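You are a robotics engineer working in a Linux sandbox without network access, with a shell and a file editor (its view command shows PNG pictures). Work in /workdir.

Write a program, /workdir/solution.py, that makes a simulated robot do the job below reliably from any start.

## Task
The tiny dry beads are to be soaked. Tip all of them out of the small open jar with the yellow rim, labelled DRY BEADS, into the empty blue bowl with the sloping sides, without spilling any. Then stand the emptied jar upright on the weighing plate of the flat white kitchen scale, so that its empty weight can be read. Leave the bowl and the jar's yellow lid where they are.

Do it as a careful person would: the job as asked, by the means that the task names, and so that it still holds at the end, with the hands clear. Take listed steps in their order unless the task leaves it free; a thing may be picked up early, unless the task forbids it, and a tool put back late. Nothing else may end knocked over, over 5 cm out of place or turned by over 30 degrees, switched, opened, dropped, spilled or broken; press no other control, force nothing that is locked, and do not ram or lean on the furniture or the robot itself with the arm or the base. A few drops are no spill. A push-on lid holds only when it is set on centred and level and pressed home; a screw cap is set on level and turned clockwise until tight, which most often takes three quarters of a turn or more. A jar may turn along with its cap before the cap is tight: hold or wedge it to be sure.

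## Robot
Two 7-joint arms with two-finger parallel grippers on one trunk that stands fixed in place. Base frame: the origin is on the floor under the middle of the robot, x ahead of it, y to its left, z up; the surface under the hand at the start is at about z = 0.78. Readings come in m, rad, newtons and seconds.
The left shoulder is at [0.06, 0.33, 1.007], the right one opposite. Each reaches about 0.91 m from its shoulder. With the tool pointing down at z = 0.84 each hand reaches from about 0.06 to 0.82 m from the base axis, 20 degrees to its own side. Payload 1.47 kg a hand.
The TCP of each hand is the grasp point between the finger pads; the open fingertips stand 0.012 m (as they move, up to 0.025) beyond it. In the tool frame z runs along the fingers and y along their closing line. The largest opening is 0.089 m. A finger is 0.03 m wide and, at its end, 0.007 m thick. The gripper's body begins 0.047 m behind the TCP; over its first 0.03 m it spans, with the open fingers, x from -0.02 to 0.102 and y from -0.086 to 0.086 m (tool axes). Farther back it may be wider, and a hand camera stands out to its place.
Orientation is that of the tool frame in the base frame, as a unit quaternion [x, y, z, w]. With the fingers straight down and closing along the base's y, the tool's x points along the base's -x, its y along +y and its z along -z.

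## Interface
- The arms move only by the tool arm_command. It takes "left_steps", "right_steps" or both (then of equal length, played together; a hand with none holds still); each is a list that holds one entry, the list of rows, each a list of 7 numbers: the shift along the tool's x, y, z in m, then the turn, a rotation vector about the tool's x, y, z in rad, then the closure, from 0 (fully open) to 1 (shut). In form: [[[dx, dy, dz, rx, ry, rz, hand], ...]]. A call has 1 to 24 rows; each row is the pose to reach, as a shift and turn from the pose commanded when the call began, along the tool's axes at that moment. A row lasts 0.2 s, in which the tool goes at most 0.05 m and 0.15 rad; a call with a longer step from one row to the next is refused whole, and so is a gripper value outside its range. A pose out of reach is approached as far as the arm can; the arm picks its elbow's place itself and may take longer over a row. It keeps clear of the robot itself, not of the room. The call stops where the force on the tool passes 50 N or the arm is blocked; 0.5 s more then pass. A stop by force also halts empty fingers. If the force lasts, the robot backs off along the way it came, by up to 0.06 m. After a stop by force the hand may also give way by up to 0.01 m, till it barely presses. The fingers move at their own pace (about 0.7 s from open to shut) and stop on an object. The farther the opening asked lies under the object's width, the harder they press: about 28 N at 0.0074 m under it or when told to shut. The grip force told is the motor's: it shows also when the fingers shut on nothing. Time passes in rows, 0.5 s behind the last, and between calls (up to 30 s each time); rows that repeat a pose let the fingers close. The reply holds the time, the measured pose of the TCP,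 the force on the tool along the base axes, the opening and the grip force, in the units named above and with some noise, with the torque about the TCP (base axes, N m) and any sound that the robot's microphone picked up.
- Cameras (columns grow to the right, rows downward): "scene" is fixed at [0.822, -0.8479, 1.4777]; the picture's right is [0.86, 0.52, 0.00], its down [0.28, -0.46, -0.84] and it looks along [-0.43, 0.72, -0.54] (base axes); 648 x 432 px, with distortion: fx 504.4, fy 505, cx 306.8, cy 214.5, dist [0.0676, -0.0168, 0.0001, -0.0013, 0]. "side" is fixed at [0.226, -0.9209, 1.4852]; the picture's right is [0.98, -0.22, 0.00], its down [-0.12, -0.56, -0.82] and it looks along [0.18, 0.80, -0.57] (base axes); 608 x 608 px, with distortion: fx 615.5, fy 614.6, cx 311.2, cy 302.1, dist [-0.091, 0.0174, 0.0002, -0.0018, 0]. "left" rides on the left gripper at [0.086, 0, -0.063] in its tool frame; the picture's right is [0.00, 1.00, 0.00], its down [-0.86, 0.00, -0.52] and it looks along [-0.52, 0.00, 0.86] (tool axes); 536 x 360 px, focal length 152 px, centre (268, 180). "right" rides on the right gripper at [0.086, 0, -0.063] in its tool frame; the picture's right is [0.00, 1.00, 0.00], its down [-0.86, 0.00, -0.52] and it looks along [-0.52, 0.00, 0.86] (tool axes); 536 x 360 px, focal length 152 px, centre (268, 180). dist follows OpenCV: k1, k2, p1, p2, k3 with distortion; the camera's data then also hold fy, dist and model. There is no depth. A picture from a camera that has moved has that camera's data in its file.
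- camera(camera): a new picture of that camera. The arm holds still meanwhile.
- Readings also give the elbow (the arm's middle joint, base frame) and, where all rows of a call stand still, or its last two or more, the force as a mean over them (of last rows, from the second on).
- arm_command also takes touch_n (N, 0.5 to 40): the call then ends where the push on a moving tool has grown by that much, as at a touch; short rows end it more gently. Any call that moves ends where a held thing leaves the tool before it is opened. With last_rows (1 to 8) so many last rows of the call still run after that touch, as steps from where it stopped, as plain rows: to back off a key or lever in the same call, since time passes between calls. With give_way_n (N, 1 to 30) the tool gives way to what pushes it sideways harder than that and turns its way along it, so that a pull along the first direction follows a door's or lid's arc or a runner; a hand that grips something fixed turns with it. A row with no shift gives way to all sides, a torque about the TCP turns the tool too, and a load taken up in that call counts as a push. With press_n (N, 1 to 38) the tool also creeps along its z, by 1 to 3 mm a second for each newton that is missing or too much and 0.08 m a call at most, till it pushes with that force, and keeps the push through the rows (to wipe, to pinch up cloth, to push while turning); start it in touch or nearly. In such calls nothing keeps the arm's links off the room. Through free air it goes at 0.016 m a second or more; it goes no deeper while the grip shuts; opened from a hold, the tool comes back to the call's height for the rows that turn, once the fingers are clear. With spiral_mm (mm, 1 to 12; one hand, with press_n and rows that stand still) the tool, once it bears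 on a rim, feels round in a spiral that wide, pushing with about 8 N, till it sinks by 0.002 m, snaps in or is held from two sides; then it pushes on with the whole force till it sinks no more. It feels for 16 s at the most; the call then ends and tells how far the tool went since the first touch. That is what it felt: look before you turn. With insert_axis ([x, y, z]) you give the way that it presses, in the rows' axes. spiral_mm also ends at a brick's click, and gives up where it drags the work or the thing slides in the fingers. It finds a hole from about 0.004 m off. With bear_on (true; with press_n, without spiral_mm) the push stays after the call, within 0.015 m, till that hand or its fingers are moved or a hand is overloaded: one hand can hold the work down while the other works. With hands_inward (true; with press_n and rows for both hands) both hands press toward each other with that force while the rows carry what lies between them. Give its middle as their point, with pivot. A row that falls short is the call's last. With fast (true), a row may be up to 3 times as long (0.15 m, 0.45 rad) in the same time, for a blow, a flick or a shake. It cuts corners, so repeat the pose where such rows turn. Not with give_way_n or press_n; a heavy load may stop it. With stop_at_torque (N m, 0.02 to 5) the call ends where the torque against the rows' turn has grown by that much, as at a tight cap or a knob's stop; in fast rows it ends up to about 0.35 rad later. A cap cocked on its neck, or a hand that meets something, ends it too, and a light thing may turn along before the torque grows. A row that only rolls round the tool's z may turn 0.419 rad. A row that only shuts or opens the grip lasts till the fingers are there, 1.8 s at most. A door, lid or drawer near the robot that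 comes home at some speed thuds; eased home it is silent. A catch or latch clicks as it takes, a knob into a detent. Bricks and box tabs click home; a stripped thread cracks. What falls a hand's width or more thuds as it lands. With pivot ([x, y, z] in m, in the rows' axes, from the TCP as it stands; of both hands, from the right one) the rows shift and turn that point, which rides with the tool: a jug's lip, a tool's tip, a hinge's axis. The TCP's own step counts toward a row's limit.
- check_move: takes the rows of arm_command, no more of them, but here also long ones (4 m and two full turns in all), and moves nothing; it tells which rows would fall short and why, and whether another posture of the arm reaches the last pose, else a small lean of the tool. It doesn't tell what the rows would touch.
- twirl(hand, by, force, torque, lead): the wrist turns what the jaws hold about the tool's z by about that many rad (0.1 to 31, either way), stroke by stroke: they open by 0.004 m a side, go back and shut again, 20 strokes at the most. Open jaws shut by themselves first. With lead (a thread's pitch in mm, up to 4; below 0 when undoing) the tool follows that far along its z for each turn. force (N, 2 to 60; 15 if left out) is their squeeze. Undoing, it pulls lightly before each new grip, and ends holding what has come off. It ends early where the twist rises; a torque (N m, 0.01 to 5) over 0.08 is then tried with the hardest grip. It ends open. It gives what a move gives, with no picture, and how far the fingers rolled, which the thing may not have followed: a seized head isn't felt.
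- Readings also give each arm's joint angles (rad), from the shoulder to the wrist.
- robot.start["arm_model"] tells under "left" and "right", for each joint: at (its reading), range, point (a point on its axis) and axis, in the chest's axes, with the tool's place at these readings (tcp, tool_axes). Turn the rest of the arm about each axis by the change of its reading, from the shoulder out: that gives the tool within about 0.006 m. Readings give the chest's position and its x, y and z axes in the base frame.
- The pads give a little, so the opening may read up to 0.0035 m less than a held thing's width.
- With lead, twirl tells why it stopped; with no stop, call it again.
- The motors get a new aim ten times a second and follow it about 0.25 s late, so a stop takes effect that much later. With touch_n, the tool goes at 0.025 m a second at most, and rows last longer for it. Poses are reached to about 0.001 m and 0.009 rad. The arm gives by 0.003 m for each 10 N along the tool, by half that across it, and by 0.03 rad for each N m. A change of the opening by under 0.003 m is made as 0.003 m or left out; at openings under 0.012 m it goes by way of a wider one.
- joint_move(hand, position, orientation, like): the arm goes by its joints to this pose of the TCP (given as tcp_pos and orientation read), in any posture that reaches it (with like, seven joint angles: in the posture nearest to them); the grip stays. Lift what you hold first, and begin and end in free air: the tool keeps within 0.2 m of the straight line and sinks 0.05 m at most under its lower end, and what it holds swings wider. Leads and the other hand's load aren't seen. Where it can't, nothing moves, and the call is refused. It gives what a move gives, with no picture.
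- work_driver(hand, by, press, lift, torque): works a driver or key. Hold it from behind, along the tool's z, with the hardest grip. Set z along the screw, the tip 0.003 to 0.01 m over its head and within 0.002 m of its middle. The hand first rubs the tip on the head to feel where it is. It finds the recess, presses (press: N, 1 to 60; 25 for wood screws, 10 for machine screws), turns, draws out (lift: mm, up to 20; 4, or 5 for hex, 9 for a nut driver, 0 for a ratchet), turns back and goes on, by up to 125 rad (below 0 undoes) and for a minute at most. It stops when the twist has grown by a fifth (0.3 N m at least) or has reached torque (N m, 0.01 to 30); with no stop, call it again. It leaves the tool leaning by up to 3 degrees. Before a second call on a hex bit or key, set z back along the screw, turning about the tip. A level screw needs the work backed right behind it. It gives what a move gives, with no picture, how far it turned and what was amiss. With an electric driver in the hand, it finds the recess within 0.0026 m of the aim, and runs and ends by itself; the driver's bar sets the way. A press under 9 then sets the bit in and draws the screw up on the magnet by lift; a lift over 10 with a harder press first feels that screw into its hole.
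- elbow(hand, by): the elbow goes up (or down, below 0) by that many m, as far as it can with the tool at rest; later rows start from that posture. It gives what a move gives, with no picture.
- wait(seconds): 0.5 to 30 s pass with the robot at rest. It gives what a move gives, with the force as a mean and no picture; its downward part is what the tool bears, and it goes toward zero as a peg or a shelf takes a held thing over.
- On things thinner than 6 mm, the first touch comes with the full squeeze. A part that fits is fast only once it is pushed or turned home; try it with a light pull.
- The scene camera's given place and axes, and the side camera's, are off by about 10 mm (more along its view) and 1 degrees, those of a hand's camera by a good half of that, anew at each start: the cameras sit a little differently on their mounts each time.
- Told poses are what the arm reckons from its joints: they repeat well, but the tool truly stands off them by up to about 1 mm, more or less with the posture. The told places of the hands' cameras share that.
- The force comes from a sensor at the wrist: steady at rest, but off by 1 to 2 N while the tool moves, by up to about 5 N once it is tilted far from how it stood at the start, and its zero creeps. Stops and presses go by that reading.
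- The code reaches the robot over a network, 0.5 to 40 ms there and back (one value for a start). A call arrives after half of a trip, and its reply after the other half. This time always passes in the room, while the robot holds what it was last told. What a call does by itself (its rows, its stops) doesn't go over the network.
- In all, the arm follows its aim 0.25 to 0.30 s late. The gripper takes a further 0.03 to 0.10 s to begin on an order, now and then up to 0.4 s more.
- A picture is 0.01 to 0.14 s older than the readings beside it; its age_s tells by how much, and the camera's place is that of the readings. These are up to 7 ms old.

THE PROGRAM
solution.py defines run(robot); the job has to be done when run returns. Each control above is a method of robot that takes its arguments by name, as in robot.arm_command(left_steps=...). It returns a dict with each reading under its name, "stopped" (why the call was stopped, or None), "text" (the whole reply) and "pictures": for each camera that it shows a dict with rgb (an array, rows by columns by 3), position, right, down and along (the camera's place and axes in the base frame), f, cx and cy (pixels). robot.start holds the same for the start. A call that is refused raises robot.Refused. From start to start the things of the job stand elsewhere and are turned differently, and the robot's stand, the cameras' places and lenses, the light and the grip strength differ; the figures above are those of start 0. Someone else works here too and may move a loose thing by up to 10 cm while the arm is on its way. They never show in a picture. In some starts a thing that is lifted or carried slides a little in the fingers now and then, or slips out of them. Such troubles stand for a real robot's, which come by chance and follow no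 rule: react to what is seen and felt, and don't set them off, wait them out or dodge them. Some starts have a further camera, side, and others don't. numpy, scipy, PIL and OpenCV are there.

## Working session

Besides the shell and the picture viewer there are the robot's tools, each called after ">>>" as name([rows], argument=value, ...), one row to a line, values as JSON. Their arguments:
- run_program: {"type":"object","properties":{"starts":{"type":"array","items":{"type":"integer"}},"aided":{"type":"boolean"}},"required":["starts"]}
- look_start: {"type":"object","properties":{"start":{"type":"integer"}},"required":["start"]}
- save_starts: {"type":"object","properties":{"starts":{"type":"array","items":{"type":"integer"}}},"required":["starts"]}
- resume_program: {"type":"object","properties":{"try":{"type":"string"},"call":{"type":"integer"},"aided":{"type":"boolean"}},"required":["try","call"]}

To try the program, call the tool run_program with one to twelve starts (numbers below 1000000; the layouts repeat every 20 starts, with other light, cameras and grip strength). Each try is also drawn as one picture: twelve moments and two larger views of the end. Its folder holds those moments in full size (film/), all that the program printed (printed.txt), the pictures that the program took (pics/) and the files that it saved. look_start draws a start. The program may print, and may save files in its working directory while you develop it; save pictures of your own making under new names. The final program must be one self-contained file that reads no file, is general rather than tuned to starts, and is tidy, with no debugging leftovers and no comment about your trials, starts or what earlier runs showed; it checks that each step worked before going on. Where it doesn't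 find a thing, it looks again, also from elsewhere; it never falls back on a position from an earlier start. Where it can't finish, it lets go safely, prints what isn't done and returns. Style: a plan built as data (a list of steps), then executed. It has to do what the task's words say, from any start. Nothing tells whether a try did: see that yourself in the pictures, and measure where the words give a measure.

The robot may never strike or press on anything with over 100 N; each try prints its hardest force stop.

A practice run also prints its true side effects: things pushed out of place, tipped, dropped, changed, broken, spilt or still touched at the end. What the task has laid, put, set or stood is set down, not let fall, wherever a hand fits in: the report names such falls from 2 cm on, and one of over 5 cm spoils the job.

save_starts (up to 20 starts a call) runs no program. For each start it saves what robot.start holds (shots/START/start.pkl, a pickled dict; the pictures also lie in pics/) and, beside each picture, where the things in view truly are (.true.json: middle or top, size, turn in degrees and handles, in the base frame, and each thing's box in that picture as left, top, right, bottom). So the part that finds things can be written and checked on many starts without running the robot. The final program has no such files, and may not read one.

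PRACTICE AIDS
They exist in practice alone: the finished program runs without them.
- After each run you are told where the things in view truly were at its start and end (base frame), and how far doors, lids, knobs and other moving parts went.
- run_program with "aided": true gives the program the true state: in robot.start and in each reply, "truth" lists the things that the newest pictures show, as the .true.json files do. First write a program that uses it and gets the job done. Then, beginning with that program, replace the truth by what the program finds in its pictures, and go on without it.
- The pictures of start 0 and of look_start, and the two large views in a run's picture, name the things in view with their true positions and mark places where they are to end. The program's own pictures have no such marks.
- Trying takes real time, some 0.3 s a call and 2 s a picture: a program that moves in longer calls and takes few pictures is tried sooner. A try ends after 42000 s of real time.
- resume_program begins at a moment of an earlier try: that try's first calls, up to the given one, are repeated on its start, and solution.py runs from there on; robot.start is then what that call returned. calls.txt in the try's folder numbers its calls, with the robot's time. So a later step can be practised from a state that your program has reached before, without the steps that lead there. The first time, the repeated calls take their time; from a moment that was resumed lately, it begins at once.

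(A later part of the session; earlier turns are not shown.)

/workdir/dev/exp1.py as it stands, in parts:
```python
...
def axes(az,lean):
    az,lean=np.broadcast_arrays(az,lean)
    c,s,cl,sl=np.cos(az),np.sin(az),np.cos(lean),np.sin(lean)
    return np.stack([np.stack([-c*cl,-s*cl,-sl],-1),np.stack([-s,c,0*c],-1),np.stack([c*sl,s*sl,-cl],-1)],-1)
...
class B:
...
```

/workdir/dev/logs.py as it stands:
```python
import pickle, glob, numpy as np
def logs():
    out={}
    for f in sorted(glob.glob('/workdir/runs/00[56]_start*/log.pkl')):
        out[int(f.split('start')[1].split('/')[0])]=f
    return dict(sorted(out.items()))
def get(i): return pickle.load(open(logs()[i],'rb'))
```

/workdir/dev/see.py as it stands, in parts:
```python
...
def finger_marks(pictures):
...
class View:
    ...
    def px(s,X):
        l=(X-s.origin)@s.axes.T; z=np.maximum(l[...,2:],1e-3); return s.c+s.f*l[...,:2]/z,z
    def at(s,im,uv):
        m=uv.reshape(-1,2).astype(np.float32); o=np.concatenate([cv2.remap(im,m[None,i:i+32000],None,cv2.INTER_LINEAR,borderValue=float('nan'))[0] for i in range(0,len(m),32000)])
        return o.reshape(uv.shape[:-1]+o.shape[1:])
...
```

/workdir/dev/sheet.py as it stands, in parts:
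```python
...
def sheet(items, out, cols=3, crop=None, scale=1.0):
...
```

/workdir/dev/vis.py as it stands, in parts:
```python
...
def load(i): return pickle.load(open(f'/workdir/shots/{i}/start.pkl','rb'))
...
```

>>> run_program(starts=[110,111,112,113,114,115,116,117,118,119], aided=true)

```text
start 110: the program ran to its end; ended at 24 s after 15 calls; force stops 0; side effects: none; picture: runs/008_start110/film.png
truly, at the start (base frame, m): dry beads jar middle [0.321, -0.169, 0.806], turned 0.0 degrees; soaking bowl middle [0.498, 0.116, 0.81], turned -139.0 degrees; kitchen scale pan top [0.733, 0.09, 0.798], turned -90.0 degrees; spoon middle [0.52, -0.24, 0.789], turned -82.0 degrees; dry beads jar lid middle [0.43, -0.35, 0.786], turned -90.0 degrees; kitchen scale tare button middle [0.629, 0.035, 0.799], slid to -0.0 (shut 0.0, open 0.002); bead bowl middle [0.655, -0.24, 0.808], turned -90.0 degrees
truly, at the end (base frame, m): dry beads jar middle [0.321, -0.169, 0.806], turned 0.0 degrees; soaking bowl middle [0.498, 0.116, 0.81], turned -139.0 degrees; kitchen scale pan top [0.733, 0.09, 0.798], turned -90.0 degrees; kitchen scale tare button middle [0.629, 0.035, 0.799], slid to -0.0 (shut 0.0, open 0.002); spoon middle [0.52, -0.24, 0.789], turned -82.0 degrees; kitchen scale middle [0.715, 0.09, 0.789], turned -90.0 degrees; dry beads jar lid middle [0.43, -0.35, 0.786], turned -90.0 degrees; bead bowl middle [0.655, -0.24, 0.808], turned -90.0 degrees
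truly, parts that move: kitchen scale tare button slides from 0 (shut) to 2 (open) mm: -0 at the start, -0 to -0 on the way, -0 at the end
[]

start 111: the program ran to its end; ended at 26 s after 15 calls; force stops 0; side effects: none; picture: runs/008_start111/film.png
truly, at the start (base frame, m): dry beads jar middle [0.633, 0.015, 0.806], turned -160.0 degrees; soaking bowl middle [0.453, 0.004, 0.81], turned -81.0 degrees; kitchen scale pan top [0.806, 0.19, 0.798], turned -90.0 degrees; dry beads jar lid middle [0.43, -0.25, 0.786], turned -90.0 degrees; spoon middle [0.593, -0.14, 0.789], turned -82.0 degrees
truly, at the end (base frame, m): dry beads jar middle [0.633, 0.015, 0.806], turned -160.0 degrees; soaking bowl middle [0.453, 0.004, 0.81], turned -81.0 degrees; kitchen scale pan top [0.806, 0.19, 0.798], turned -90.0 degrees; spoon middle [0.593, -0.14, 0.789], turned -82.0 degrees; dry beads jar lid middle [0.43, -0.25, 0.786], turned -90.0 degrees; kitchen scale tare button middle [0.702, 0.135, 0.799], slid to -0.0 (shut 0.0, open 0.002); bead bowl middle [0.728, -0.14, 0.808], turned -90.0 degrees
truly, parts that move: kitchen scale tare button slides from 0 (shut) to 2 (open) mm: -0 at the start, -0 to -0 on the way, -0 at the end
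[]

start 112: the program ran to its end; ended at 24 s after 15 calls; force stops 0; side effects: none; picture: runs/008_start112/film.png
truly, at the start (base frame, m): dry beads jar middle [0.33, -0.351, 0.806], turned 142.0 degrees; soaking bowl middle [0.588, 0.024, 0.81], turned -6.0 degrees; kitchen scale pan top [0.818, 0.075, 0.798], turned -90.0 degrees; dry beads jar lid middle [0.48, -0.3, 0.786], turned -90.0 degrees
truly, at the end (base frame, m): dry beads jar middle [0.33, -0.351, 0.806], turned 142.0 degrees; soaking bowl middle [0.588, 0.024, 0.81], turned -6.0 degrees; kitchen scale pan top [0.818, 0.075, 0.798], turned -90.0 degrees; kitchen scale tare button middle [0.714, 0.02, 0.799], slid to -0.0 (shut 0.0, open 0.002); dry beads jar lid middle [0.48, -0.3, 0.786], turned -90.0 degrees; spoon middle [0.605, -0.255, 0.789], turned -82.0 degrees
truly, parts that move: kitchen scale tare button slides from 0 (shut) to 2 (open) mm: -0 at the start, -0 to -0 on the way, -0 at the end
[]

start 113: the program ran to its end; ended at 25 s after 15 calls; force stops 0; side effects: none; picture: runs/008_start113/film.png
truly, at the start (base frame, m): dry beads jar middle [0.392, -0.175, 0.806], turned -97.0 degrees; soaking bowl middle [0.334, 0.132, 0.81], turned 125.0 degrees; kitchen scale pan top [0.715, 0.09, 0.798], turned -90.0 degrees; spoon middle [0.502, -0.24, 0.789], turned -82.0 degrees; dry beads jar lid middle [0.43, -0.35, 0.786], turned -90.0 degrees; bead bowl middle [0.637, -0.24, 0.808], turned -90.0 degrees; kitchen scale tare button middle [0.611, 0.035, 0.799], slid to -0.0 (shut 0.0, open 0.002)
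truly, at the end (base frame, m): dry beads jar middle [0.392, -0.175, 0.806], turned -97.0 degrees; soaking bowl middle [0.334, 0.132, 0.81], turned 125.0 degrees; kitchen scale pan top [0.715, 0.09, 0.798], turned -90.0 degrees; kitchen scale tare button middle [0.611, 0.035, 0.799], slid to -0.0 (shut 0.0, open 0.002); spoon middle [0.502, -0.24, 0.789], turned -82.0 degrees; kitchen scale middle [0.697, 0.09, 0.789], turned -90.0 degrees; dry beads jar lid middle [0.43, -0.35, 0.786], turned -90.0 degrees; bead bowl middle [0.637, -0.24, 0.808], turned -90.0 degrees
truly, parts that move: kitchen scale tare button slides from 0 (shut) to 2 (open) mm: -0 at the start, -0 to -0 on the way, -0 at the end
[]

start 114: the program ran to its end; ended at 25 s after 15 calls; force stops 0; side effects: none; picture: runs/008_start114/film.png
truly, at the start (base frame, m): dry beads jar middle [0.312, -0.155, 0.806], turned 156.0 degrees; soaking bowl middle [0.31, 0.164, 0.81], turned -98.0 degrees; kitchen scale pan top [0.719, 0.14, 0.798], turned -90.0 degrees; spoon middle [0.506, -0.19, 0.789], turned -82.0 degrees; dry beads jar lid middle [0.43, -0.3, 0.786], turned -90.0 degrees
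truly, at the end (base frame, m): dry beads jar middle [0.312, -0.155, 0.806], turned 156.0 degrees; soaking bowl middle [0.31, 0.164, 0.81], turned -98.0 degrees; kitchen scale pan top [0.719, 0.14, 0.798], turned -90.0 degrees; kitchen scale tare button middle [0.615, 0.085, 0.799], slid to -0.0 (shut 0.0, open 0.002); spoon middle [0.506, -0.19, 0.789], turned -82.0 degrees; bead bowl middle [0.641, -0.19, 0.808], turned -90.0 degrees; dry beads jar lid middle [0.43, -0.3, 0.786], turned -90.0 degrees; kitchen scale middle [0.701, 0.14, 0.789], turned -90.0 degrees
truly, parts that move: kitchen scale tare button slides from 0 (shut) to 2 (open) mm: -0 at the start, -0 to -0 on the way, -0 at the end
[]

start 115: the program ran to its end; ended at 26 s after 15 calls; force stops 0; side effects: none; picture: runs/008_start115/film.png
truly, at the start (base frame, m): dry beads jar middle [0.229, -0.275, 0.806], turned 8.0 degrees; soaking bowl middle [0.423, -0.002, 0.81], turned -49.0 degrees; kitchen scale pan top [0.783, 0.14, 0.798], turned -90.0 degrees; dry beads jar lid middle [0.38, -0.3, 0.786], turned -90.0 degrees; spoon middle [0.57, -0.19, 0.789], turned -82.0 degrees
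truly, at the end (base frame, m): dry beads jar middle [0.229, -0.275, 0.806], turned 8.0 degrees; soaking bowl middle [0.423, -0.002, 0.81], turned -49.0 degrees; kitchen scale pan top [0.783, 0.14, 0.798], turned -90.0 degrees; kitchen scale tare button middle [0.679, 0.085, 0.799], slid to -0.0 (shut 0.0, open 0.002); spoon middle [0.57, -0.19, 0.789], turned -82.0 degrees; dry beads jar lid middle [0.38, -0.3, 0.786], turned -90.0 degrees; bead bowl middle [0.705, -0.19, 0.808], turned -90.0 degrees; phone middle [0.599, -0.549, 0.785], turned -86.0 degrees; kitchen scale middle [0.765, 0.14, 0.789], turned -90.0 degrees; water bead pouch middle [0.597, -0.436, 0.786]
truly, parts that move: kitchen scale tare button slides from 0 (shut) to 2 (open) mm: -0 at the start, -0 to -0 on the way, -0 at the end; dial turns from 0 (shut) to 355 (open) degrees: 0 at the start, 0 to 0 on the way, 0 at the end
[]

start 116: the program ran to its end; ended at 25 s after 15 calls; force stops 0; side effects: none; picture: runs/008_start116/film.png
truly, at the start (base frame, m): dry beads jar middle [0.582, -0.391, 0.806], turned 147.0 degrees; soaking bowl middle [0.479, 0.122, 0.81], turned -62.0 degrees; kitchen scale pan top [0.767, 0.09, 0.798], turned -90.0 degrees; dry beads jar lid middle [0.48, -0.35, 0.786], turned -90.0 degrees; spoon middle [0.554, -0.24, 0.789], turned -82.0 degrees
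truly, at the end (base frame, m): dry beads jar middle [0.582, -0.391, 0.806], turned 147.0 degrees; soaking bowl middle [0.479, 0.122, 0.81], turned -62.0 degrees; kitchen scale pan top [0.767, 0.09, 0.798], turned -90.0 degrees; kitchen scale tare button middle [0.663, 0.035, 0.799], slid to -0.0 (shut 0.0, open 0.002); spoon middle [0.554, -0.24, 0.789], turned -82.0 degrees; dry beads jar lid middle [0.48, -0.35, 0.786], turned -90.0 degrees; kitchen scale middle [0.749, 0.09, 0.789], turned -90.0 degrees; bead bowl middle [0.689, -0.24, 0.808], turned -90.0 degrees
truly, parts that move: kitchen scale tare button slides from 0 (shut) to 2 (open) mm: -0 at the start, -0 to -0 on the way, -0 at the end
[]

start 117: the program ran to its end; ended at 20 s after 15 calls; force stops 0; side effects: none; picture: runs/008_start117/film.png
truly, at the start (base frame, m): dry beads jar middle [0.666, -0.396, 0.806], turned -38.0 degrees; soaking bowl middle [0.466, -0.103, 0.81], turned -98.0 degrees; kitchen scale pan top [0.846, 0.09, 0.798], turned -90.0 degrees
truly, at the end (base frame, m): dry beads jar middle [0.666, -0.396, 0.806], turned -38.0 degrees; soaking bowl middle [0.466, -0.103, 0.81], turned -98.0 degrees; kitchen scale pan top [0.846, 0.09, 0.798], turned -90.0 degrees; dry beads jar lid middle [0.43, -0.35, 0.786], turned -90.0 degrees; spoon middle [0.633, -0.24, 0.789], turned -82.0 degrees; kitchen scale tare button middle [0.742, 0.035, 0.799], slid to -0.0 (shut 0.0, open 0.002); water bead pouch middle [0.647, -0.486, 0.786]
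truly, parts that move: kitchen scale tare button slides from 0 (shut) to 2 (open) mm: -0 at the start, -0 to -0 on the way, -0 at the end; dial turns from 0 (shut) to 355 (open) degrees: 0 at the start, 0 to 0 on the way, 0 at the end
[]

start 118: the program ran to its end; ended at 26 s after 15 calls; force stops 0; side effects: none; picture: runs/008_start118/film.png
truly, at the start (base frame, m): dry beads jar middle [0.385, -0.415, 0.806], turned 117.0 degrees; soaking bowl middle [0.508, 0.132, 0.81], turned 127.0 degrees; kitchen scale pan top [0.768, 0.076, 0.798], turned -90.0 degrees; dry beads jar lid middle [0.43, -0.3, 0.786], turned -90.0 degrees; spoon middle [0.555, -0.254, 0.789], turned -82.0 degrees
truly, at the end (base frame, m): dry beads jar middle [0.385, -0.415, 0.806], turned 117.0 degrees; soaking bowl middle [0.508, 0.132, 0.81], turned 127.0 degrees; kitchen scale pan top [0.768, 0.076, 0.798], turned -90.0 degrees; kitchen scale tare button middle [0.664, 0.021, 0.799], slid to -0.0 (shut 0.0, open 0.002); dry beads jar lid middle [0.43, -0.3, 0.786], turned -90.0 degrees; spoon middle [0.555, -0.254, 0.789], turned -82.0 degrees; kitchen scale middle [0.75, 0.076, 0.789], turned -90.0 degrees; bead bowl middle [0.69, -0.254, 0.808], turned -90.0 degrees
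truly, parts that move: kitchen scale tare button slides from 0 (shut) to 2 (open) mm: -0 at the start, -0 to -0 on the way, -0 at the end
[]

start 119: the program ran to its end; ended at 26 s after 15 calls; force stops 0; side effects: none; picture: runs/008_start119/film.png
truly, at the start (base frame, m): dry beads jar middle [0.402, -0.43, 0.806], turned -142.0 degrees; soaking bowl middle [0.551, 0.177, 0.81], turned 51.0 degrees; kitchen scale pan top [0.818, 0.08, 0.798], turned -90.0 degrees
truly, at the end (base frame, m): dry beads jar middle [0.402, -0.43, 0.806], turned -142.0 degrees; soaking bowl middle [0.551, 0.177, 0.81], turned 51.0 degrees; kitchen scale pan top [0.818, 0.08, 0.798], turned -90.0 degrees; kitchen scale tare button middle [0.714, 0.025, 0.799], slid to -0.0 (shut 0.0, open 0.002); dry beads jar lid middle [0.48, -0.3, 0.786], turned -90.0 degrees; spoon middle [0.605, -0.25, 0.789], turned -82.0 degrees
truly, parts that move: kitchen scale tare button slides from 0 (shut) to 2 (open) mm: -0 at the start, -0 to -0 on the way, -0 at the end
[]
```

```bash
cd /workdir && cat >> dev/see.py <<'E'
from scipy.optimize import least_squares
from scipy.spatial.transform import Rotation as Rot
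CAM=np.array([0.0858,0,-0.0628]); CAX=np.array([[0,1,0],[-0.8562,0,-0.5167],[-0.5167,0,0.8562]])
FP=np.array([[0.0182,-0.0474,0.0081],[-0.0106,-0.0442,0.0089],[0.0182,0.0474,0.0081],[-0.0106,0.0442,0.0089]])
def calibrate(pics):
    m=finger_marks(pics).reshape(4,2)
    def res(x):
        l=((FP-CAM)@CAX.T-x[:3])@Rot.from_rotvec(x[3:]).as_matrix(); uv=[268,180]+152.2*l[:,:2]/l[:,2:]
        return np.r_[(uv-m).ravel()/0.3,x/[0.004,0.004,0.008,0.009,0.009,0.009]]
    s=least_squares(res,np.zeros(6),x_scale=0.005); return s.x,s.cost
E
cat >> dev/logs.py <<'E'
def survey(i):
    from see import View, calibrate
    L=pickle.load(open(glob.glob(f'/workdir/runs/00[78]_start{i}/log.pkl')[0],'rb'))
    cal={c:calibrate([e['pic'] for e in L if e['cam']==c]) for c in('left','right')}
    return [View(e['pic'],cal[e['cam']][0][:3],cal[e['cam']][0][3:]) for e in L],L[-1]['truth'],cal,L
E
python -c "
import sys; sys.path.insert(0,'dev')
from logs import *; from see import *; from sheet import sheet
acc=[];acb=[]
for i in range(100,120):
    V,T,cal,L=survey(i); print(i,[round(c[1],1) for c in cal.values()],end='; ')
    X,Y=np.meshgrid(np.arange(0.15,-0.15,-0.0005),np.arange(0.15,-0.15,-0.0005),indexing='ij'); G=np.stack([X,Y,0*X],-1)
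    v=V[6]; acc.append(v.at(v.rgb,v.px(G+T['kitchen scale pan']['top'])[0]))
    for v in V[5:]: acb.append(v.at(v.rgb,v.px(G+T['soaking bowl']['centre']+[0,0,0.029])[0]))
sheet([(0,np.nanmedian(a,0).clip(0,255).astype(np.uint8)) for a in(acc,acb)],'view/a.png',cols=2)
" 2>&1 | grep -v -i warn; cut -c1-200 runs/008_start117/trace.txt
```

```text
100 [np.float64(0.6), np.float64(1.6)]; 101 [np.float64(1.6), np.float64(0.7)]; 102 [np.float64(5.7), np.float64(0.8)]; 103 [np.float64(1.1), np.float64(2.8)]; 104 [np.float64(2.9), np.float64(0.8)]; 105 [np.float64(0.5), np.float64(2.8)]; 106 [np.float64(0.6), np.float64(2.4)]; 107 [np.float64(0.7), np.float64(2.0)]; 108 [np.float64(3.5), np.float64(2.0)]; 109 [np.float64(2.5), np.float64(1.4)]; 110 [np.float64(1.5), np.float64(1.7)]; 111 [np.float64(1.7), np.float64(1.9)]; 112 [np.float64(1.6), np.float64(1.6)]; 113 [np.float64(1.5), np.float64(1.6)]; 114 [np.float64(2.1), np.float64(1.5)]; 115 [np.float64(2.6), np.float64(1.3)]; 116 [np.float64(4.8), np.float64(2.8)]; 117 [np.float64(3.4), np.float64(4.8)]; 118 [np.float64(3.5), np.float64(3.9)]; 119 [np.float64(1.9), np.float64(4.4)]; 
   4.1 l park    jar [0.666, -0.396, 0.806] tilt 0 rel  lean 0 w 0.0887 elbow z 1.257 q [-0.05 -0.74 -0.33  2.27 -0.22  1.58 -1.23] model [-0.    1.54 -1.5 ]
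   5.3 l park    jar [0.666, -0.396, 0.806] tilt 0 rel  lean 0 w 0.0887 elbow z 1.2771 q [-0.17 -0.59 -0.44  2.19 -0.24  1.5  -1.05] model [-0.    1.46 -1.31]
   8.7 r survey  jar [0.666, -0.396, 0.806] tilt 0 rel  lean -7 w 0.0887 elbow z 1.0059 q [-2.2  -1.73  0.52  2.03  1.12  2.7   3.06] model [ 0.12  1.43 -1.92] right hand out of reach, approached as f
  10.2 r survey  jar [0.666, -0.396, 0.806] tilt 0 rel  lean -7 w 0.0887 elbow z 1.0049 q [-2.2  -1.73  0.52  2.03  1.12  2.69  3.06] model [ 0.12  1.43 -1.92] right hand out of reach, approached as f
  10.9 r survey  jar [0.666, -0.396, 0.806] tilt 0 rel  lean -8 w 0.0887 elbow z 1.0019 q [-2.25 -1.74  0.52  2.03  1.13  2.7   3.06] model [ 0.13  1.42 -1.92] right hand out of reach, approached as f
  11.7 r park    jar [0.666, -0.396, 0.806] tilt 0 rel  lean -8 w 0.0887 elbow z 1.0019 q [-2.25 -1.74  0.52  2.03  1.13  2.7   3.06] model [ 0.13  1.42 -1.92] right hand out of reach, approached as f
  14.0 l survey  jar [0.666, -0.396, 0.806] tilt 0 rel  lean -10 w 0.0887 elbow z 1.2972 q [ 0.37 -0.4  -0.19  2.29  0.1   1.21 -1.41] model [ 0.18  1.22 -1.48]
  16.9 l survey  jar [0.666, -0.396, 0.806] tilt 0 rel  lean -25 w 0.0887 elbow z 1.2937 q [ 0.33  0.09  0.18  1.98 -0.33  0.72  0.71] model [-0.31  0.72  0.7 ]
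  19.9 l survey  jar [0.666, -0.396, 0.806] tilt 0 rel  lean -10 w 0.0887 elbow z 1.3019 q [ 0.42 -0.06  0.26  1.98  0.16  1.1  -0.95] model [ 0.15  1.11 -0.94]
```

View /workdir/view/a.png

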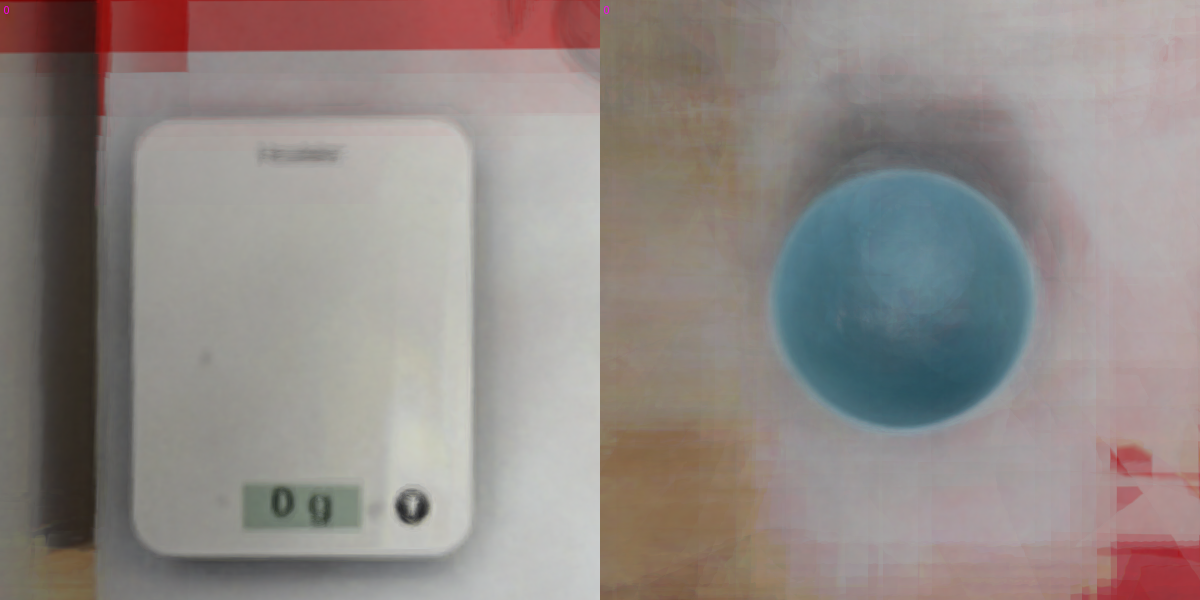

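```bash
cd /workdir && python -c "
import sys; sys.path.insert(0,'dev')
from logs import *; from vis import load
np.set_printoptions(precision=2,suppress=True,linewidth=200)
for i in range(100,120):
    L=pickle.load(open(glob.glob(f'/workdir/runs/00[78]_start{i}/log.pkl')[0],'rb')); r=L[0]['last']; s=load(i-100)
    print(i,*[np.array(r[h+k]) for h in('left','right') for k in('_tcp_pos','_joint angles')],np.abs(np.subtract(s['right_joint angles'],r['right_joint angles'])).max().round(2))
print(np.array(s['arm_model']['right']['range']).T)
"; cut -c1-200 runs/008_start116/trace.txt | sed -E 's/jar.*rel//'; grep -c "out of reach" runs/00[78]*/trace.txt | grep -v ':0'; grep -m1 "out of reach" runs/008_start117/trace.txt | cut -c180-600
```

```text
100 [0.32 0.02 1.17] [ 0.78 -0.21  0.07  1.68  0.01  1.67 -2.29] [ 0.34 -0.2   1.18] [ 1.21 -0.59 -0.46  1.89 -0.26  1.79 -2.38] 0.1
101 [0.36 0.14 1.15] [ 1.19 -0.42 -0.46  1.86 -0.19  1.67 -2.4 ] [ 0.38 -0.11  1.18] [ 0.89 -0.25 -0.22  1.68 -0.05  1.7  -2.48] 0.14
102 [0.37 0.11 1.13] [ 0.8  -0.31 -0.15  1.88 -0.05  1.56 -2.49] [ 0.35 -0.17  1.15] [ 1.21 -0.53 -0.48  1.94 -0.24  1.68 -2.38] 0.06
103 [0.29 0.26 1.17] [ 1.3  -0.88 -0.45  2.02 -0.37  1.93 -2.28] [ 0.39 -0.07  1.16] [ 0.6  -0.15  0.07  1.66  0.01  1.63 -2.47] 0.1
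104 [0.37 0.12 1.11] [ 0.83 -0.35 -0.19  1.96 -0.06  1.53 -2.49] [ 0.35 -0.18  1.13] [ 1.2  -0.59 -0.48  2.04 -0.26  1.64 -2.37] 0.12
105 [0.36 0.15 1.17] [ 1.19 -0.43 -0.46  1.83 -0.19  1.7  -2.4 ] [ 0.34 -0.2   1.15] [ 1.2  -0.62 -0.47  2.   -0.27  1.71 -2.37] 0.36
106 [0.35 0.17 1.2 ] [ 0.8  -0.4  -0.21  1.75 -0.08  1.78 -2.55] [ 0.36 -0.16  1.16] [ 1.22 -0.47 -0.48  1.87 -0.21  1.69 -2.39] 0.13
107 [0.36 0.16 1.15] [ 1.2  -0.48 -0.47  1.92 -0.21  1.66 -2.39] [ 0.37 -0.13  1.12] [ 0.96 -0.38 -0.3   1.94 -0.11  1.56 -2.46] 0.25
108 [0.29 0.26 1.2 ] [ 1.33 -0.84 -0.45  1.9  -0.36  2.   -2.28] [ 0.32 -0.03  1.18] [ 0.78 -0.21  0.07  1.65  0.01  1.7  -2.29] 0.18
109 [0.36 0.15 1.11] [ 0.86 -0.44 -0.24  2.04 -0.1   1.54 -2.5 ] [ 0.36 -0.14  1.21] [ 1.12 -0.32 -0.41  1.61 -0.13  1.82 -2.45] 0.22
110 [0.36 0.16 1.15] [ 1.2  -0.49 -0.47  1.9  -0.22  1.69 -2.39] [ 0.38 -0.11  1.13] [ 0.89 -0.3  -0.22  1.88 -0.07  1.55 -2.47] 0.05
111 [0.35 0.18 1.15] [ 1.18 -0.56 -0.46  1.94 -0.24  1.71 -2.4 ] [ 0.38 -0.08  1.14] [ 0.72 -0.21 -0.05  1.76 -0.01  1.58 -2.47] 0.32
112 [0.37 0.12 1.19] [ 0.86 -0.27 -0.21  1.66 -0.06  1.74 -2.49] [ 0.35 -0.18  1.17] [ 1.22 -0.55 -0.47  1.89 -0.24  1.75 -2.38] 0.15
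113 [0.36 0.15 1.14] [ 1.21 -0.48 -0.48  1.93 -0.22  1.64 -2.38] [ 0.35 -0.17  1.11] [ 1.19 -0.55 -0.48  2.07 -0.25  1.58 -2.37] 0.31
114 [0.34 0.19 1.18] [ 1.31 -0.59 -0.52  1.87 -0.29  1.79 -2.34] [ 0.37 -0.14  1.19] [ 1.   -0.33 -0.33  1.71 -0.11  1.74 -2.47] 0.23
115 [0.38 0.08 1.17] [ 0.6  -0.18  0.06  1.66  0.01  1.66 -2.49] [ 0.34 -0.2   1.12] [ 1.07 -0.64 -0.41  2.11 -0.24  1.63 -2.42] 0.31
116 [0.37 0.11 1.18] [ 0.97 -0.26 -0.29  1.67 -0.07  1.73 -2.47] [ 0.32 -0.22  1.14] [ 1.18 -0.73 -0.46  2.08 -0.3   1.72 -2.36] 0.36
117 [0.32 0.04 1.14] [ 0.74 -0.27  0.08  1.82  0.02  1.59 -2.32] [ 0.29 -0.66  1.16] [-0.8  -0.22 -0.13  1.73 -0.03  1.64  2.21] 4.62
118 [0.38 0.08 1.21] [ 0.59 -0.13  0.06  1.49  0.01  1.78 -2.49] [ 0.33 -0.21  1.13] [ 1.19 -0.68 -0.47  2.08 -0.29  1.68 -2.36] 0.03
119 [0.37 0.12 1.21] [ 0.77 -0.24 -0.15  1.56 -0.04  1.81 -2.52] [ 0.33 -0.21  1.21] [ 1.21 -0.59 -0.45  1.79 -0.26  1.87 -2.4 ] 0.3
[[-3.05 -2.02 -3.05 -0.05 -3.05 -1.66 -3.05]
 [ 3.05  2.06  3.05  3.16  3.05  3.11  3.05]]
   3.8 l park      lean -0 w 0.0887 elbow z 1.254 q [ 0.16 -0.74 -0.47  2.21 -0.31  1.61 -1.15] model [ 0.    1.54 -1.52]
   5.0 l park      lean -0 w 0.0887 elbow z 1.2659 q [ 0.03 -0.66 -0.57  2.18 -0.33  1.53 -0.95] model [ 0.    1.46 -1.31]
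   7.9 r survey    lean -10 w 0.0887 elbow z 1.2999 q [ 0.89 -0.33 -0.43  2.22  0.02  1.14 -1.1 ] model [ 0.17  1.16 -1.23]
  10.9 r survey    lean -25 w 0.0887 elbow z 1.3029 q [ 0.53 -0.09 -0.29  2.19 -0.22  0.62  0.38] model [-0.17  0.61  0.35]
  13.8 r survey    lean -10 w 0.0887 elbow z 1.2779 q [ 0.69 -0.53 -0.81  2.23 -0.22  1.32 -1.56] model [ 0.17  1.31 -1.92]
  16.0 r park      lean -0 w 0.0887 elbow z 1.258 q [ 0.15 -0.7  -0.63  2.18 -0.39  1.57 -0.88] model [ 0.    1.46 -1.3 ]
  18.9 l survey    lean -10 w 0.0887 elbow z 1.2949 q [ 0.57 -0.42 -0.37  2.29  0.02  1.21 -1.34] model [ 0.18  1.23 -1.49]
  22.1 l survey    lean -25 w 0.0887 elbow z 1.294 q [ 0.52  0.09 -0.01  1.98 -0.32  0.71  0.71] model [-0.32  0.71  0.71]
  25.2 l survey    lean -10 w 0.0887 elbow z 1.3019 q [ 0.6  -0.05  0.09  1.98  0.15  1.11 -0.95] model [ 0.15  1.11 -0.95]
runs/008_start117/trace.txt:4
each, approached as far as the arm can: row 10 (row 10: the arm would meet the robot's body; short by 0.016 m and 0.052 rad)
```

```bash
cd /workdir && cat > dev/p_see.py <<'E'
"""Tip the dry beads into the blue bowl, then stand the emptied jar on the kitchen scale.

Everything is found with the hand cameras. A hand pose is (x, y, z, heading, lean): the fingers
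close along a level line, and with a positive lean they point toward the heading while the camera
hangs low behind them. Lowering the lean of a hand that holds the jar tips the jar.
"""
import cv2
import numpy as np
from scipy import ndimage
from scipy.optimize import least_squares
from scipy.spatial.transform import Rotation

rad = np.radians
UP = np.array([0.0, 0.0, 1.0])

# The things, in metres. Heights count from what a thing stands on.
TABLE = 0.78
AREA = np.array([[0.10, -0.70], [1.05, 0.50]])
JAR_RADIUS, JAR_HEIGHT, RING_RADIUS, RING_HEIGHT = 0.028, 0.053, 0.022, 0.040
BOWL_RADIUS, BOWL_HEIGHT = 0.066, 0.059
SCALE_HEIGHT, PLATE_HALF = 0.018, 0.070
# Places on the scale, from its button: x away from the reader, y to the reader's left.
SCALE_OUTLINE = np.array([[-0.025, -0.030], [0.195, 0.140]])
DISPLAY = np.array([[-0.011, 0.026], [0.011, 0.084]])
PLATE = np.array([0.103, 0.055])

# The hand camera's mount, and four corners of the open fingertips, in the tool frame.
CAMERA_PLACE = np.array([0.0858, 0.0, -0.0628])
CAMERA_AXES = np.array([[0, 1, 0], [-0.8562, 0, -0.5167], [-0.5167, 0, 0.8562]])
FINGER_CORNERS = np.array([[0.0182, -0.0474, 0.0081], [-0.0106, -0.0442, 0.0089],
                           [0.0182, 0.0474, 0.0081], [-0.0106, 0.0442, 0.0089]])
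GRIPPER_ROW = 265


# ---------------------------------------------------------------- geometry

def unit(v):
    return v / np.maximum(np.linalg.norm(v, axis=-1, keepdims=True), 1e-9)


def dot(a, b):
    return (a * b).sum(-1)


def stack(*parts):
    return np.stack(np.broadcast_arrays(*parts), -1)


def toward(heading):
    return stack(np.cos(heading), np.sin(heading), 0.0)


def gap(a, b):
    """Level distance between two places."""
    return np.linalg.norm(a[..., :2] - b[..., :2], axis=-1)


def circle(radius, count=24):
    return radius * toward(np.linspace(0, 2 * np.pi, count, endpoint=False))


def frame(corners, grow, count=6):
    """Points along the sides of a rectangle that is grown by a margin, its corners left out."""
    (x0, y0), (x1, y1) = corners
    share = np.linspace(0.15, 0.85, count)
    xs, ys = x0 + share * (x1 - x0), y0 + share * (y1 - y0)
    return np.concatenate([stack(xs, y0 - grow), stack(xs, y1 + grow),
                           stack(x0 - grow, ys), stack(x1 + grow, ys)])


def grid(*ticks):
    return np.stack(np.meshgrid(*ticks, indexing="ij"), -1)


def refine(score, guess, span):
    """The best value within span of guess and its score, by ever finer grids."""
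    best, span = np.array(guess, float), np.array(span, float)
    for count in (13, 5, 5, 5):
        offsets = [np.linspace(-s, s, count if s else 1) for s in span]
        trials = best + grid(*offsets).reshape(-1, len(span))
        scores = score(trials)
        best, span = trials[np.argmax(scores)], span * 2 / (count - 1)
    return best, scores.max()


def peaks(score, height, step, count, low=AREA[0], high=AREA[1]):
    """The best local maxima of a score over a level plane, best first."""
    places = grid(np.arange(low[0], high[0], step), np.arange(low[1], high[1], step), [height])
    scores = np.concatenate([score(strip) for strip in np.array_split(places[:, :, 0], 8)])
    top = scores == ndimage.maximum_filter(scores, int(0.05 / step))
    return places[:, :, 0][top][np.argsort(-scores[top])[:count]]


# ---------------------------------------------------------------- seeing

def calibrate(pictures):
    """How a hand camera sits on its mount (shift and turn), from where it sees the fingertips."""
    corner, zoom = np.array([130, 180]), 4
    grey = np.max([p["rgb"].mean(2) for p in pictures], 0)[corner[1]:290, corner[0]:406]
    dark = cv2.resize(grey, None, fx=zoom, fy=zoom) < np.percentile(grey, [5, 60]).mean()
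    labels, _ = ndimage.label(cv2.morphologyEx(np.uint8(dark), cv2.MORPH_OPEN, np.ones((13, 13))))
    fingers = [np.nonzero(labels == k + 1) for k in np.argsort(np.bincount(labels.flat)[1:])[-2:]]
    if len(fingers) < 2:
        return None
    marks = []
    for (v, u), inward in zip(sorted(fingers, key=lambda f: f[1].mean()), (1, -1)):
        depth = np.where(v < v.min() + 40 * zoom, inward * u, -np.inf)
        marks += [[u[v < v.min() + 10].mean() + 0.5, v.min()],
                  [inward * depth.max() + (inward > 0), v[depth > depth.max() - zoom].mean() + 0.5]]
    seen = corner + np.array(marks) / zoom - [pictures[0]["cx"], pictures[0]["cy"]]

    def misfit(mount):
        local = (FINGER_CORNERS - CAMERA_PLACE) @ CAMERA_AXES.T - mount[:3]
        local = local @ Rotation.from_rotvec(mount[3:]).as_matrix()
        pixels = pictures[0]["f"] * local[:, :2] / local[:, 2:]
        return np.r_[(pixels - seen).ravel() / 0.3, mount / [0.004, 0.004, 0.008, 0.009, 0.009, 0.009]]

    fit = least_squares(misfit, np.zeros(6), x_scale=0.005)
    return fit.x if fit.cost < 30 else None


class View:
    """A hand camera's picture as colour features, balanced on the white of the gripper's body."""

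    def __init__(self, picture, mount):
        told = np.array([picture[k] for k in ("right", "down", "along")])
        self.origin = picture["position"] + mount[:3] @ told
        self.axes = Rotation.from_rotvec(mount[3:]).as_matrix().T @ told
        self.focal, self.centre = picture["f"], np.array([picture["cx"], picture["cy"]]) - 0.5
        rgb = np.float32(picture["rgb"])
        white = np.median(rgb[325:355, 200:336], (0, 1)) + 1
        red, green, blue = cv2.split(rgb * (white.mean() / white))
        level = (red + green + blue) / 3 + 20
        self.light = np.log(level)
        self.yellow = (np.minimum(red, green) - blue) / level
        self.blue = (np.minimum(green, blue) - red) / level
        self.green = (green - (red + blue) / 2) / level

    def project(self, points):
        """Pixels of points, and the pixels to a metre there."""
        local = (points - self.origin) @ self.axes.T
        scale = self.focal / np.maximum(local[..., 2:], 1e-3)
        return self.centre + local[..., :2] * scale, scale

    def read(self, feature, pixels):
        """A feature at pixels; NaN outside the picture and on the gripper's body."""
        flat = np.float32(pixels).reshape(1, -1, 2)
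        parts = [cv2.remap(feature[:GRIPPER_ROW], flat[:, k:k + 30000], None, cv2.INTER_LINEAR,
                           borderValue=np.nan) for k in range(0, flat.shape[1], 30000)]
        return np.concatenate(parts, 1).reshape(pixels.shape[:-1])

    def at(self, feature, points):
        return self.read(feature, self.project(points)[0])


def pooled(views, evidence):
    """Mean evidence over the views and the last axis; what is hardly in view scores low."""
    total = seen = 0.0
    for view in views:
        values = evidence(view)
        total += np.nansum(values, -1) / values.shape[-1]
        seen += np.isfinite(values).mean(-1)
    return total / np.maximum(seen, min(len(views), 2))


def ring_score(views, centres, ring=circle(RING_RADIUS)):
    """How well a thin yellow ring shows around each centre, up to 1."""
    def evidence(view):
        pixels, scale = view.project(centres[..., None, :] + ring)
        along = unit(np.roll(pixels, -1, -2) - np.roll(pixels, 1, -2))
        across = along[..., ::-1] * [1, -1] * np.maximum(0.005 * scale, 2.0)
        one, middle, other = (view.read(view.yellow, pixels + k * across) for k in (-1, 0, 1))
        ridge = middle - 0.8 * np.maximum(one, other) - 0.2 * np.minimum(one, other)
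        return np.tanh(np.maximum(ridge, -0.05) / 0.35)
    return pooled(views, evidence)


def bowl_score(views, centres):
    """How well the edge of a blue disc shows around each centre, up to 1."""
    def evidence(view):
        inner, outer = (view.at(view.blue, centres[..., None, :] + circle(BOWL_RADIUS + d, 36))
                        for d in (-0.005, 0.005))
        return np.tanh((np.maximum(inner, 0) - np.maximum(outer, 0)) / 0.25)
    return pooled(views, evidence)


def on_scale(poses, points):
    """Base-frame places of points on scales that stand at poses (button x, y and yaw)."""
    ahead, left = toward(poses[..., 2:]), toward(poses[..., 2:] + np.pi / 2)
    button = stack(poses[..., 0], poses[..., 1], TABLE + SCALE_HEIGHT)
    return button[..., None, :] + ahead * points[:, :1] + left * points[:, 1:2]


def button_score(views, centres):
    """How well a dark button on a light ground shows at each centre, up to 1."""
    def evidence(view):
        inner, outer = (view.at(view.light, centres[..., None, :] + circle(r, 8)) for r in (0.006, 0.015))
        return np.tanh((outer.min(-1, keepdims=True) - inner) / 0.6)
    return pooled(views, evidence)


def scale_score(views, poses):
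    """How well the scale's button, greenish display and outline show at each pose, up to 1."""
    def step(view, feature, corners):
        inner, outer = (view.at(feature, on_scale(poses, frame(corners, d))) for d in (-0.004, 0.004))
        return inner - outer
    button = button_score(views, on_scale(poses, np.zeros((1, 2)))[..., 0, :])
    display = pooled(views, lambda view: np.tanh(step(view, view.green, DISPLAY) / 0.06))
    outline = pooled(views, lambda view: np.tanh(step(view, view.light, SCALE_OUTLINE) / 0.15))
    return (button + display + outline) / 3


def spot_jars(views, base=TABLE):
    """Places where the jar may stand, as (foot, score), the likeliest first."""
    def score(centres):
        return ring_score(views, centres)
    found = [refine(score, p, [0.004, 0.004, 0]) for p in peaks(score, base + RING_HEIGHT, 0.004, 5)]
    return sorted(((ring - RING_HEIGHT * UP, s) for ring, s in found), key=lambda f: -f[1])


def spot_bowl(views):
    """The middle of the bowl's rim, and its score."""
    def score(centres):
        return bowl_score(views, centres)
    return refine(score, peaks(score, TABLE + BOWL_HEIGHT, 0.006, 1)[0], [0.008, 0.008, 0])


def spot_scale(views):
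    """The scale's pose (button x, y and yaw), and its score."""
    def score(poses):
        return scale_score(views, poses)
    buttons = peaks(lambda centres: button_score(views, centres), TABLE + SCALE_HEIGHT, 0.004, 12)
    poses = stack(buttons[:, :1], buttons[:, 1:2], rad(np.arange(-180, 180, 2))).reshape(-1, 3)
    return refine(score, poses[np.argmax(score(poses))], [0.005, 0.005, rad(4)])
E
cat > dev/t_spot.py <<'E'
import sys,time; sys.path.insert(0,'dev')
from logs import *; from p_see import *
np.set_printoptions(precision=1,suppress=True,linewidth=200)
def sv(i):
    L=pickle.load(open(glob.glob(f'/workdir/runs/00[78]_start{i}/log.pkl')[0],'rb'))
    cal={c:calibrate([e['pic'] for e in L if e['cam']==c]) for c in('left','right')}
    return [View(e['pic'],cal[e['cam']]) for e in L],L[-1]['truth']
if __name__=='__main__':
  for i in range(100,120):
    V,T=sv(i); t=time.time(); J=spot_jars(V); t1=time.time(); B=spot_bowl(V); t2=time.time(); S=spot_scale(V); t3=time.time()
    e=lambda p,n,k='centre':(p[:2]-T[n][k][:2])*1000
    print(i,'jar',e(J[0][0],'dry beads jar'),np.array([s*100 for _,s in J]).round(),'bowl',e(B[0],'soaking bowl'),round(B[1],2),'scale',e(on_scale(S[0],PLATE[None])[0],'kitchen scale pan','top'),np.degrees(S[0][2]).round(1),round(S[1],2),np.diff([t,t1,t2,t3]))
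E
python dev/t_spot.py
```

```text
100 jar [0.3 3.3] [15.  6.  4.  4.  3.] bowl [-0.3 -1. ] 0.74 scale [0.3 0.4] 0.0 0.71 [1.6 1.1 0.8]
101 jar [-1.2 -1.2] [24.  6.  4.  4.  4.] bowl [ 0.7 -0.8] 0.64 scale [ 1.7 -0.1] 0.2 0.73 [1.4 0.8 0.8]
102 jar [-0.9  1.3] [28.  7.  6.  5.  4.] bowl [-0.8 -0.3] 0.68 scale [-1.2  0.1] 0.0 0.7 [1.5 0.8 0.8]
103 jar [-1.7  0.1] [23.  5.  4.  4.  4.] bowl [0.3 0.2] 0.71 scale [0.2 0.3] 0.1 0.64 [1.3 0.8 0.8]
104 jar [-1.2  1.5] [37.  9.  6.  5.  4.] bowl [-0.3  0.2] 0.76 scale [-1.9 -1.2] -0.2 0.66 [1.3 0.8 0.7]
105 jar [ 0.2 -4.6] [19.  8.  6.  5.  5.] bowl [ 1.5 -2. ] 0.7 scale [ 0.  -0.2] 0.8 0.7 [1.2 0.7 0.7]
106 jar [ 1.5 -0.2] [32.  8.  5.  5.  5.] bowl [-0.8 -1.5] 0.68 scale [-1.3 -0.7] 0.2 0.62 [1.3 0.8 0.8]
107 jar [-0.5  2.9] [18.  4.  3.  3.  3.] bowl [0.7 2.2] 0.67 scale [-0.5  2.5] 0.5 0.68 [1.4 0.8 0.7]
108 jar [-1.5  2.5] [23.  8.  6.  6.  5.] bowl [ 0.3 -0.2] 0.65 scale [1.1 1.1] 0.2 0.61 [1.3 0.8 0.8]
109 jar [-1.2  0.1] [33. 10.  6.  6.  5.] bowl [-1.   0.3] 0.77 scale [ 0.5 -0.9] -0.5 0.81 [1.3 0.8 0.8]
110 jar [-1.2 -2.6] [16.  8.  6.  5.  4.] bowl [-0.8 -1.8] 0.66 scale [-2.4  0.1] 0.5 0.67 [1.4 0.8 0.8]
111 jar [ 2.  -0.1] [18.  7.  6.  4.  4.] bowl [-0.3  0. ] 0.65 scale [-0.4  0.9] 0.2 0.67 [1.3 0.8 0.8]
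112 jar [1.  2.3] [16.  6.  6.  4.  4.] bowl [0.5 0.8] 0.68 scale [0.6 1.4] -0.1 0.67 [1.3 0.8 0.8]
113 jar [0.4 0.3] [13.  8.  5.  5.  4.] bowl [ 2.8 -1.5] 0.65 scale [-0.7 -0.3] 0.2 0.56 [1.4 0.8 0.8]
114 jar [-0.9 -1.2] [27.  9.  5.  5.  4.] bowl [-0.5 -0.8] 0.69 scale [-0.9 -0.3] -0.2 0.74 [1.3 0.9 0.8]
115 jar [-0.2  1. ] [31.  6.  5.  5.  3.] bowl [-0.8 -0.7] 0.71 scale [-0.2 -0.2] 0.1 0.65 [1.3 0.8 0.8]
116 jar [ 0.6 -1.2] [25.  5.  5.  4.  4.] bowl [-1.7  0.2] 0.69 scale [-1.9  1.5] 0.3 0.66 [1.3 0.8 0.8]
117 jar [ -91.7 -208.1] [5. 4. 4. 3. 3.] bowl [-3.   1.8] 0.63 scale [ 1.7 -1.7] -1.2 0.45 [1.4 0.9 0.8]
118 jar [-2.2 -2.8] [16.  6.  5.  5.  5.] bowl [ 0.3 -1.5] 0.64 scale [-0.7 -2.4] -0.6 0.67 [1.3 0.8 0.8]
119 jar [-0.7 -0.6] [29.  9.  8.  7.  6.] bowl [ 0.2 -0.5] 0.64 scale [0.  0.8] 0.2 0.74 [1.3 0.8 0.8]
```

```bash
cd /workdir && ls dev && cat > dev/p_map.py <<'E'


class Room:
    """How high things may stand over the table: all space counts as filled unless some view
    shows bare table behind it."""

    CELL, FINE = 0.01, 0.004
    LEVELS = np.arange(0.005, 0.30, 0.01)
    TALLEST, OWN_SPACE = 0.13, 0.45

    def __init__(self, views):
        self.cells = self.plane(self.CELL)
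        fine = self.plane(self.FINE)
        bare = self.bare_table(views, fine)
        outline = cv2.convexHull(cv2.findNonZero(np.uint8(np.any(bare, 0))))
        top = cv2.fillConvexPoly(np.zeros(fine.shape[:2], np.uint8), outline, 1)
        self.inside = self.lookup(ndimage.distance_transform_edt(top) * self.FINE, self.cells, self.FINE)
        levels = self.LEVELS[self.LEVELS < self.TALLEST]
        voxels = self.cells[:, :, None] + levels[:, None] * UP
        empty = np.zeros(voxels.shape[:-1], bool)
        for view, seen in zip(views, bare):
            rays = voxels - view.origin
            empty |= self.lookup(seen, view.origin + rays * (TABLE - view.origin[2]) / rays[..., 2:], self.FINE)
        self.height = np.where(empty, 0, levels + self.CELL / 2).max(-1)
        self.height[(self.inside == 0) & (self.cells[..., 0] < self.OWN_SPACE)] = 0

    @staticmethod
    def plane(step):
        return grid(*(np.arange(*span, step) for span in AREA.T), [TABLE])[:, :, 0]

    @staticmethod
    def lookup(image, points, step):
        index = np.rint((points[..., :2] - AREA[0]) / step).astype(int)
        return image[np.clip(index[..., 0], 0, image.shape[0] - 1), np.clip(index[..., 1], 0, image.shape[1] - 1)]

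    @staticmethod
    def bare_table(views, plane):
        """For each view, where it shows plain grey that is joined to the table's main stretch."""
        disc = cv2.getStructuringElement(cv2.MORPH_ELLIPSE, (9, 9))
        plain = []
        for view in views:
            light, *colours = (view.at(cv2.GaussianBlur(f, (0, 0), 1.0), plane)
                               for f in (view.light, view.yellow, view.blue, view.green))
            bend = np.abs(light - cv2.GaussianBlur(light, (0, 0), 1.5))
            steep = gap(plane, view.origin) < 1.8 * (view.origin[2] - TABLE)
            grey = (np.max(colours, 0) < 0.13) & (light > np.nanpercentile(light, 75) - 0.9)
            plain.append(cv2.morphologyEx(np.uint8((bend < 0.02) & grey & steep), cv2.MORPH_OPEN, disc))
        joined = []
        votes = np.sum(plain, 0)
        for mask in plain:
            labels, count = ndimage.label(mask)
            size = np.bincount(labels.flat, minlength=count + 1) * Room.FINE ** 2
            joined.append((labels > 0) & (size[labels] > 0.012))
        return joined
E
cat > dev/t_map.py <<'E'
import sys,time,warnings; sys.path.insert(0,'dev'); warnings.simplefilter('ignore')
from t_spot import *; from sheet import sheet
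exec(open('dev/p_map.py').read())
it=[]
for i in map(int,sys.argv[2:]):
    V,T=sv(i); fine=Room.plane(0.004); bare=Room.bare_table(V,fine)
    if sys.argv[1]=='bare':
        for v,b in zip(V,bare):
            g=np.nan_to_num(np.exp(v.at(v.light,fine))-20).clip(0,255); im=np.stack([g*np.where(b,0.6,1),g,g*np.where(b,0.6,1)],-1)
            it.append((i,im[::-1,::-1].astype(np.uint8).copy()))
    else:
        t=time.time(); R=Room(V); h=cv2.applyColorMap((R.height/0.13*255).astype(np.uint8),cv2.COLORMAP_TURBO)[...,::-1].copy(); h[(R.inside==0)]//=2
        h=cv2.resize(h,None,fx=2.5,fy=2.5,interpolation=cv2.INTER_NEAREST)
        for n,r in(('dry beads jar',.028),('soaking bowl',.066),('bead bowl',.062),('dry beads jar lid',.023)):
            c=np.array(T[n]['centre'][:2]) if n in T else None
            if c is not None: cv2.circle(h,tuple(int(a) for a in((c-AREA[0])/0.004+1)[::-1]),int(r/0.004),(255,255,255))
        it.append((i,h[::-1,::-1].copy()))
sheet(it,'view/a.png',cols=4)
E
python dev/t_map.py bare 100 113
```

```text
base.py
cal.pkl
exp1.py
kin.py
logs.py
marks.pkl
p_see.py
plan0.py
see.py
sheet.py
t_cal.py
t_ring.py
t_spot.py
vis.py
```

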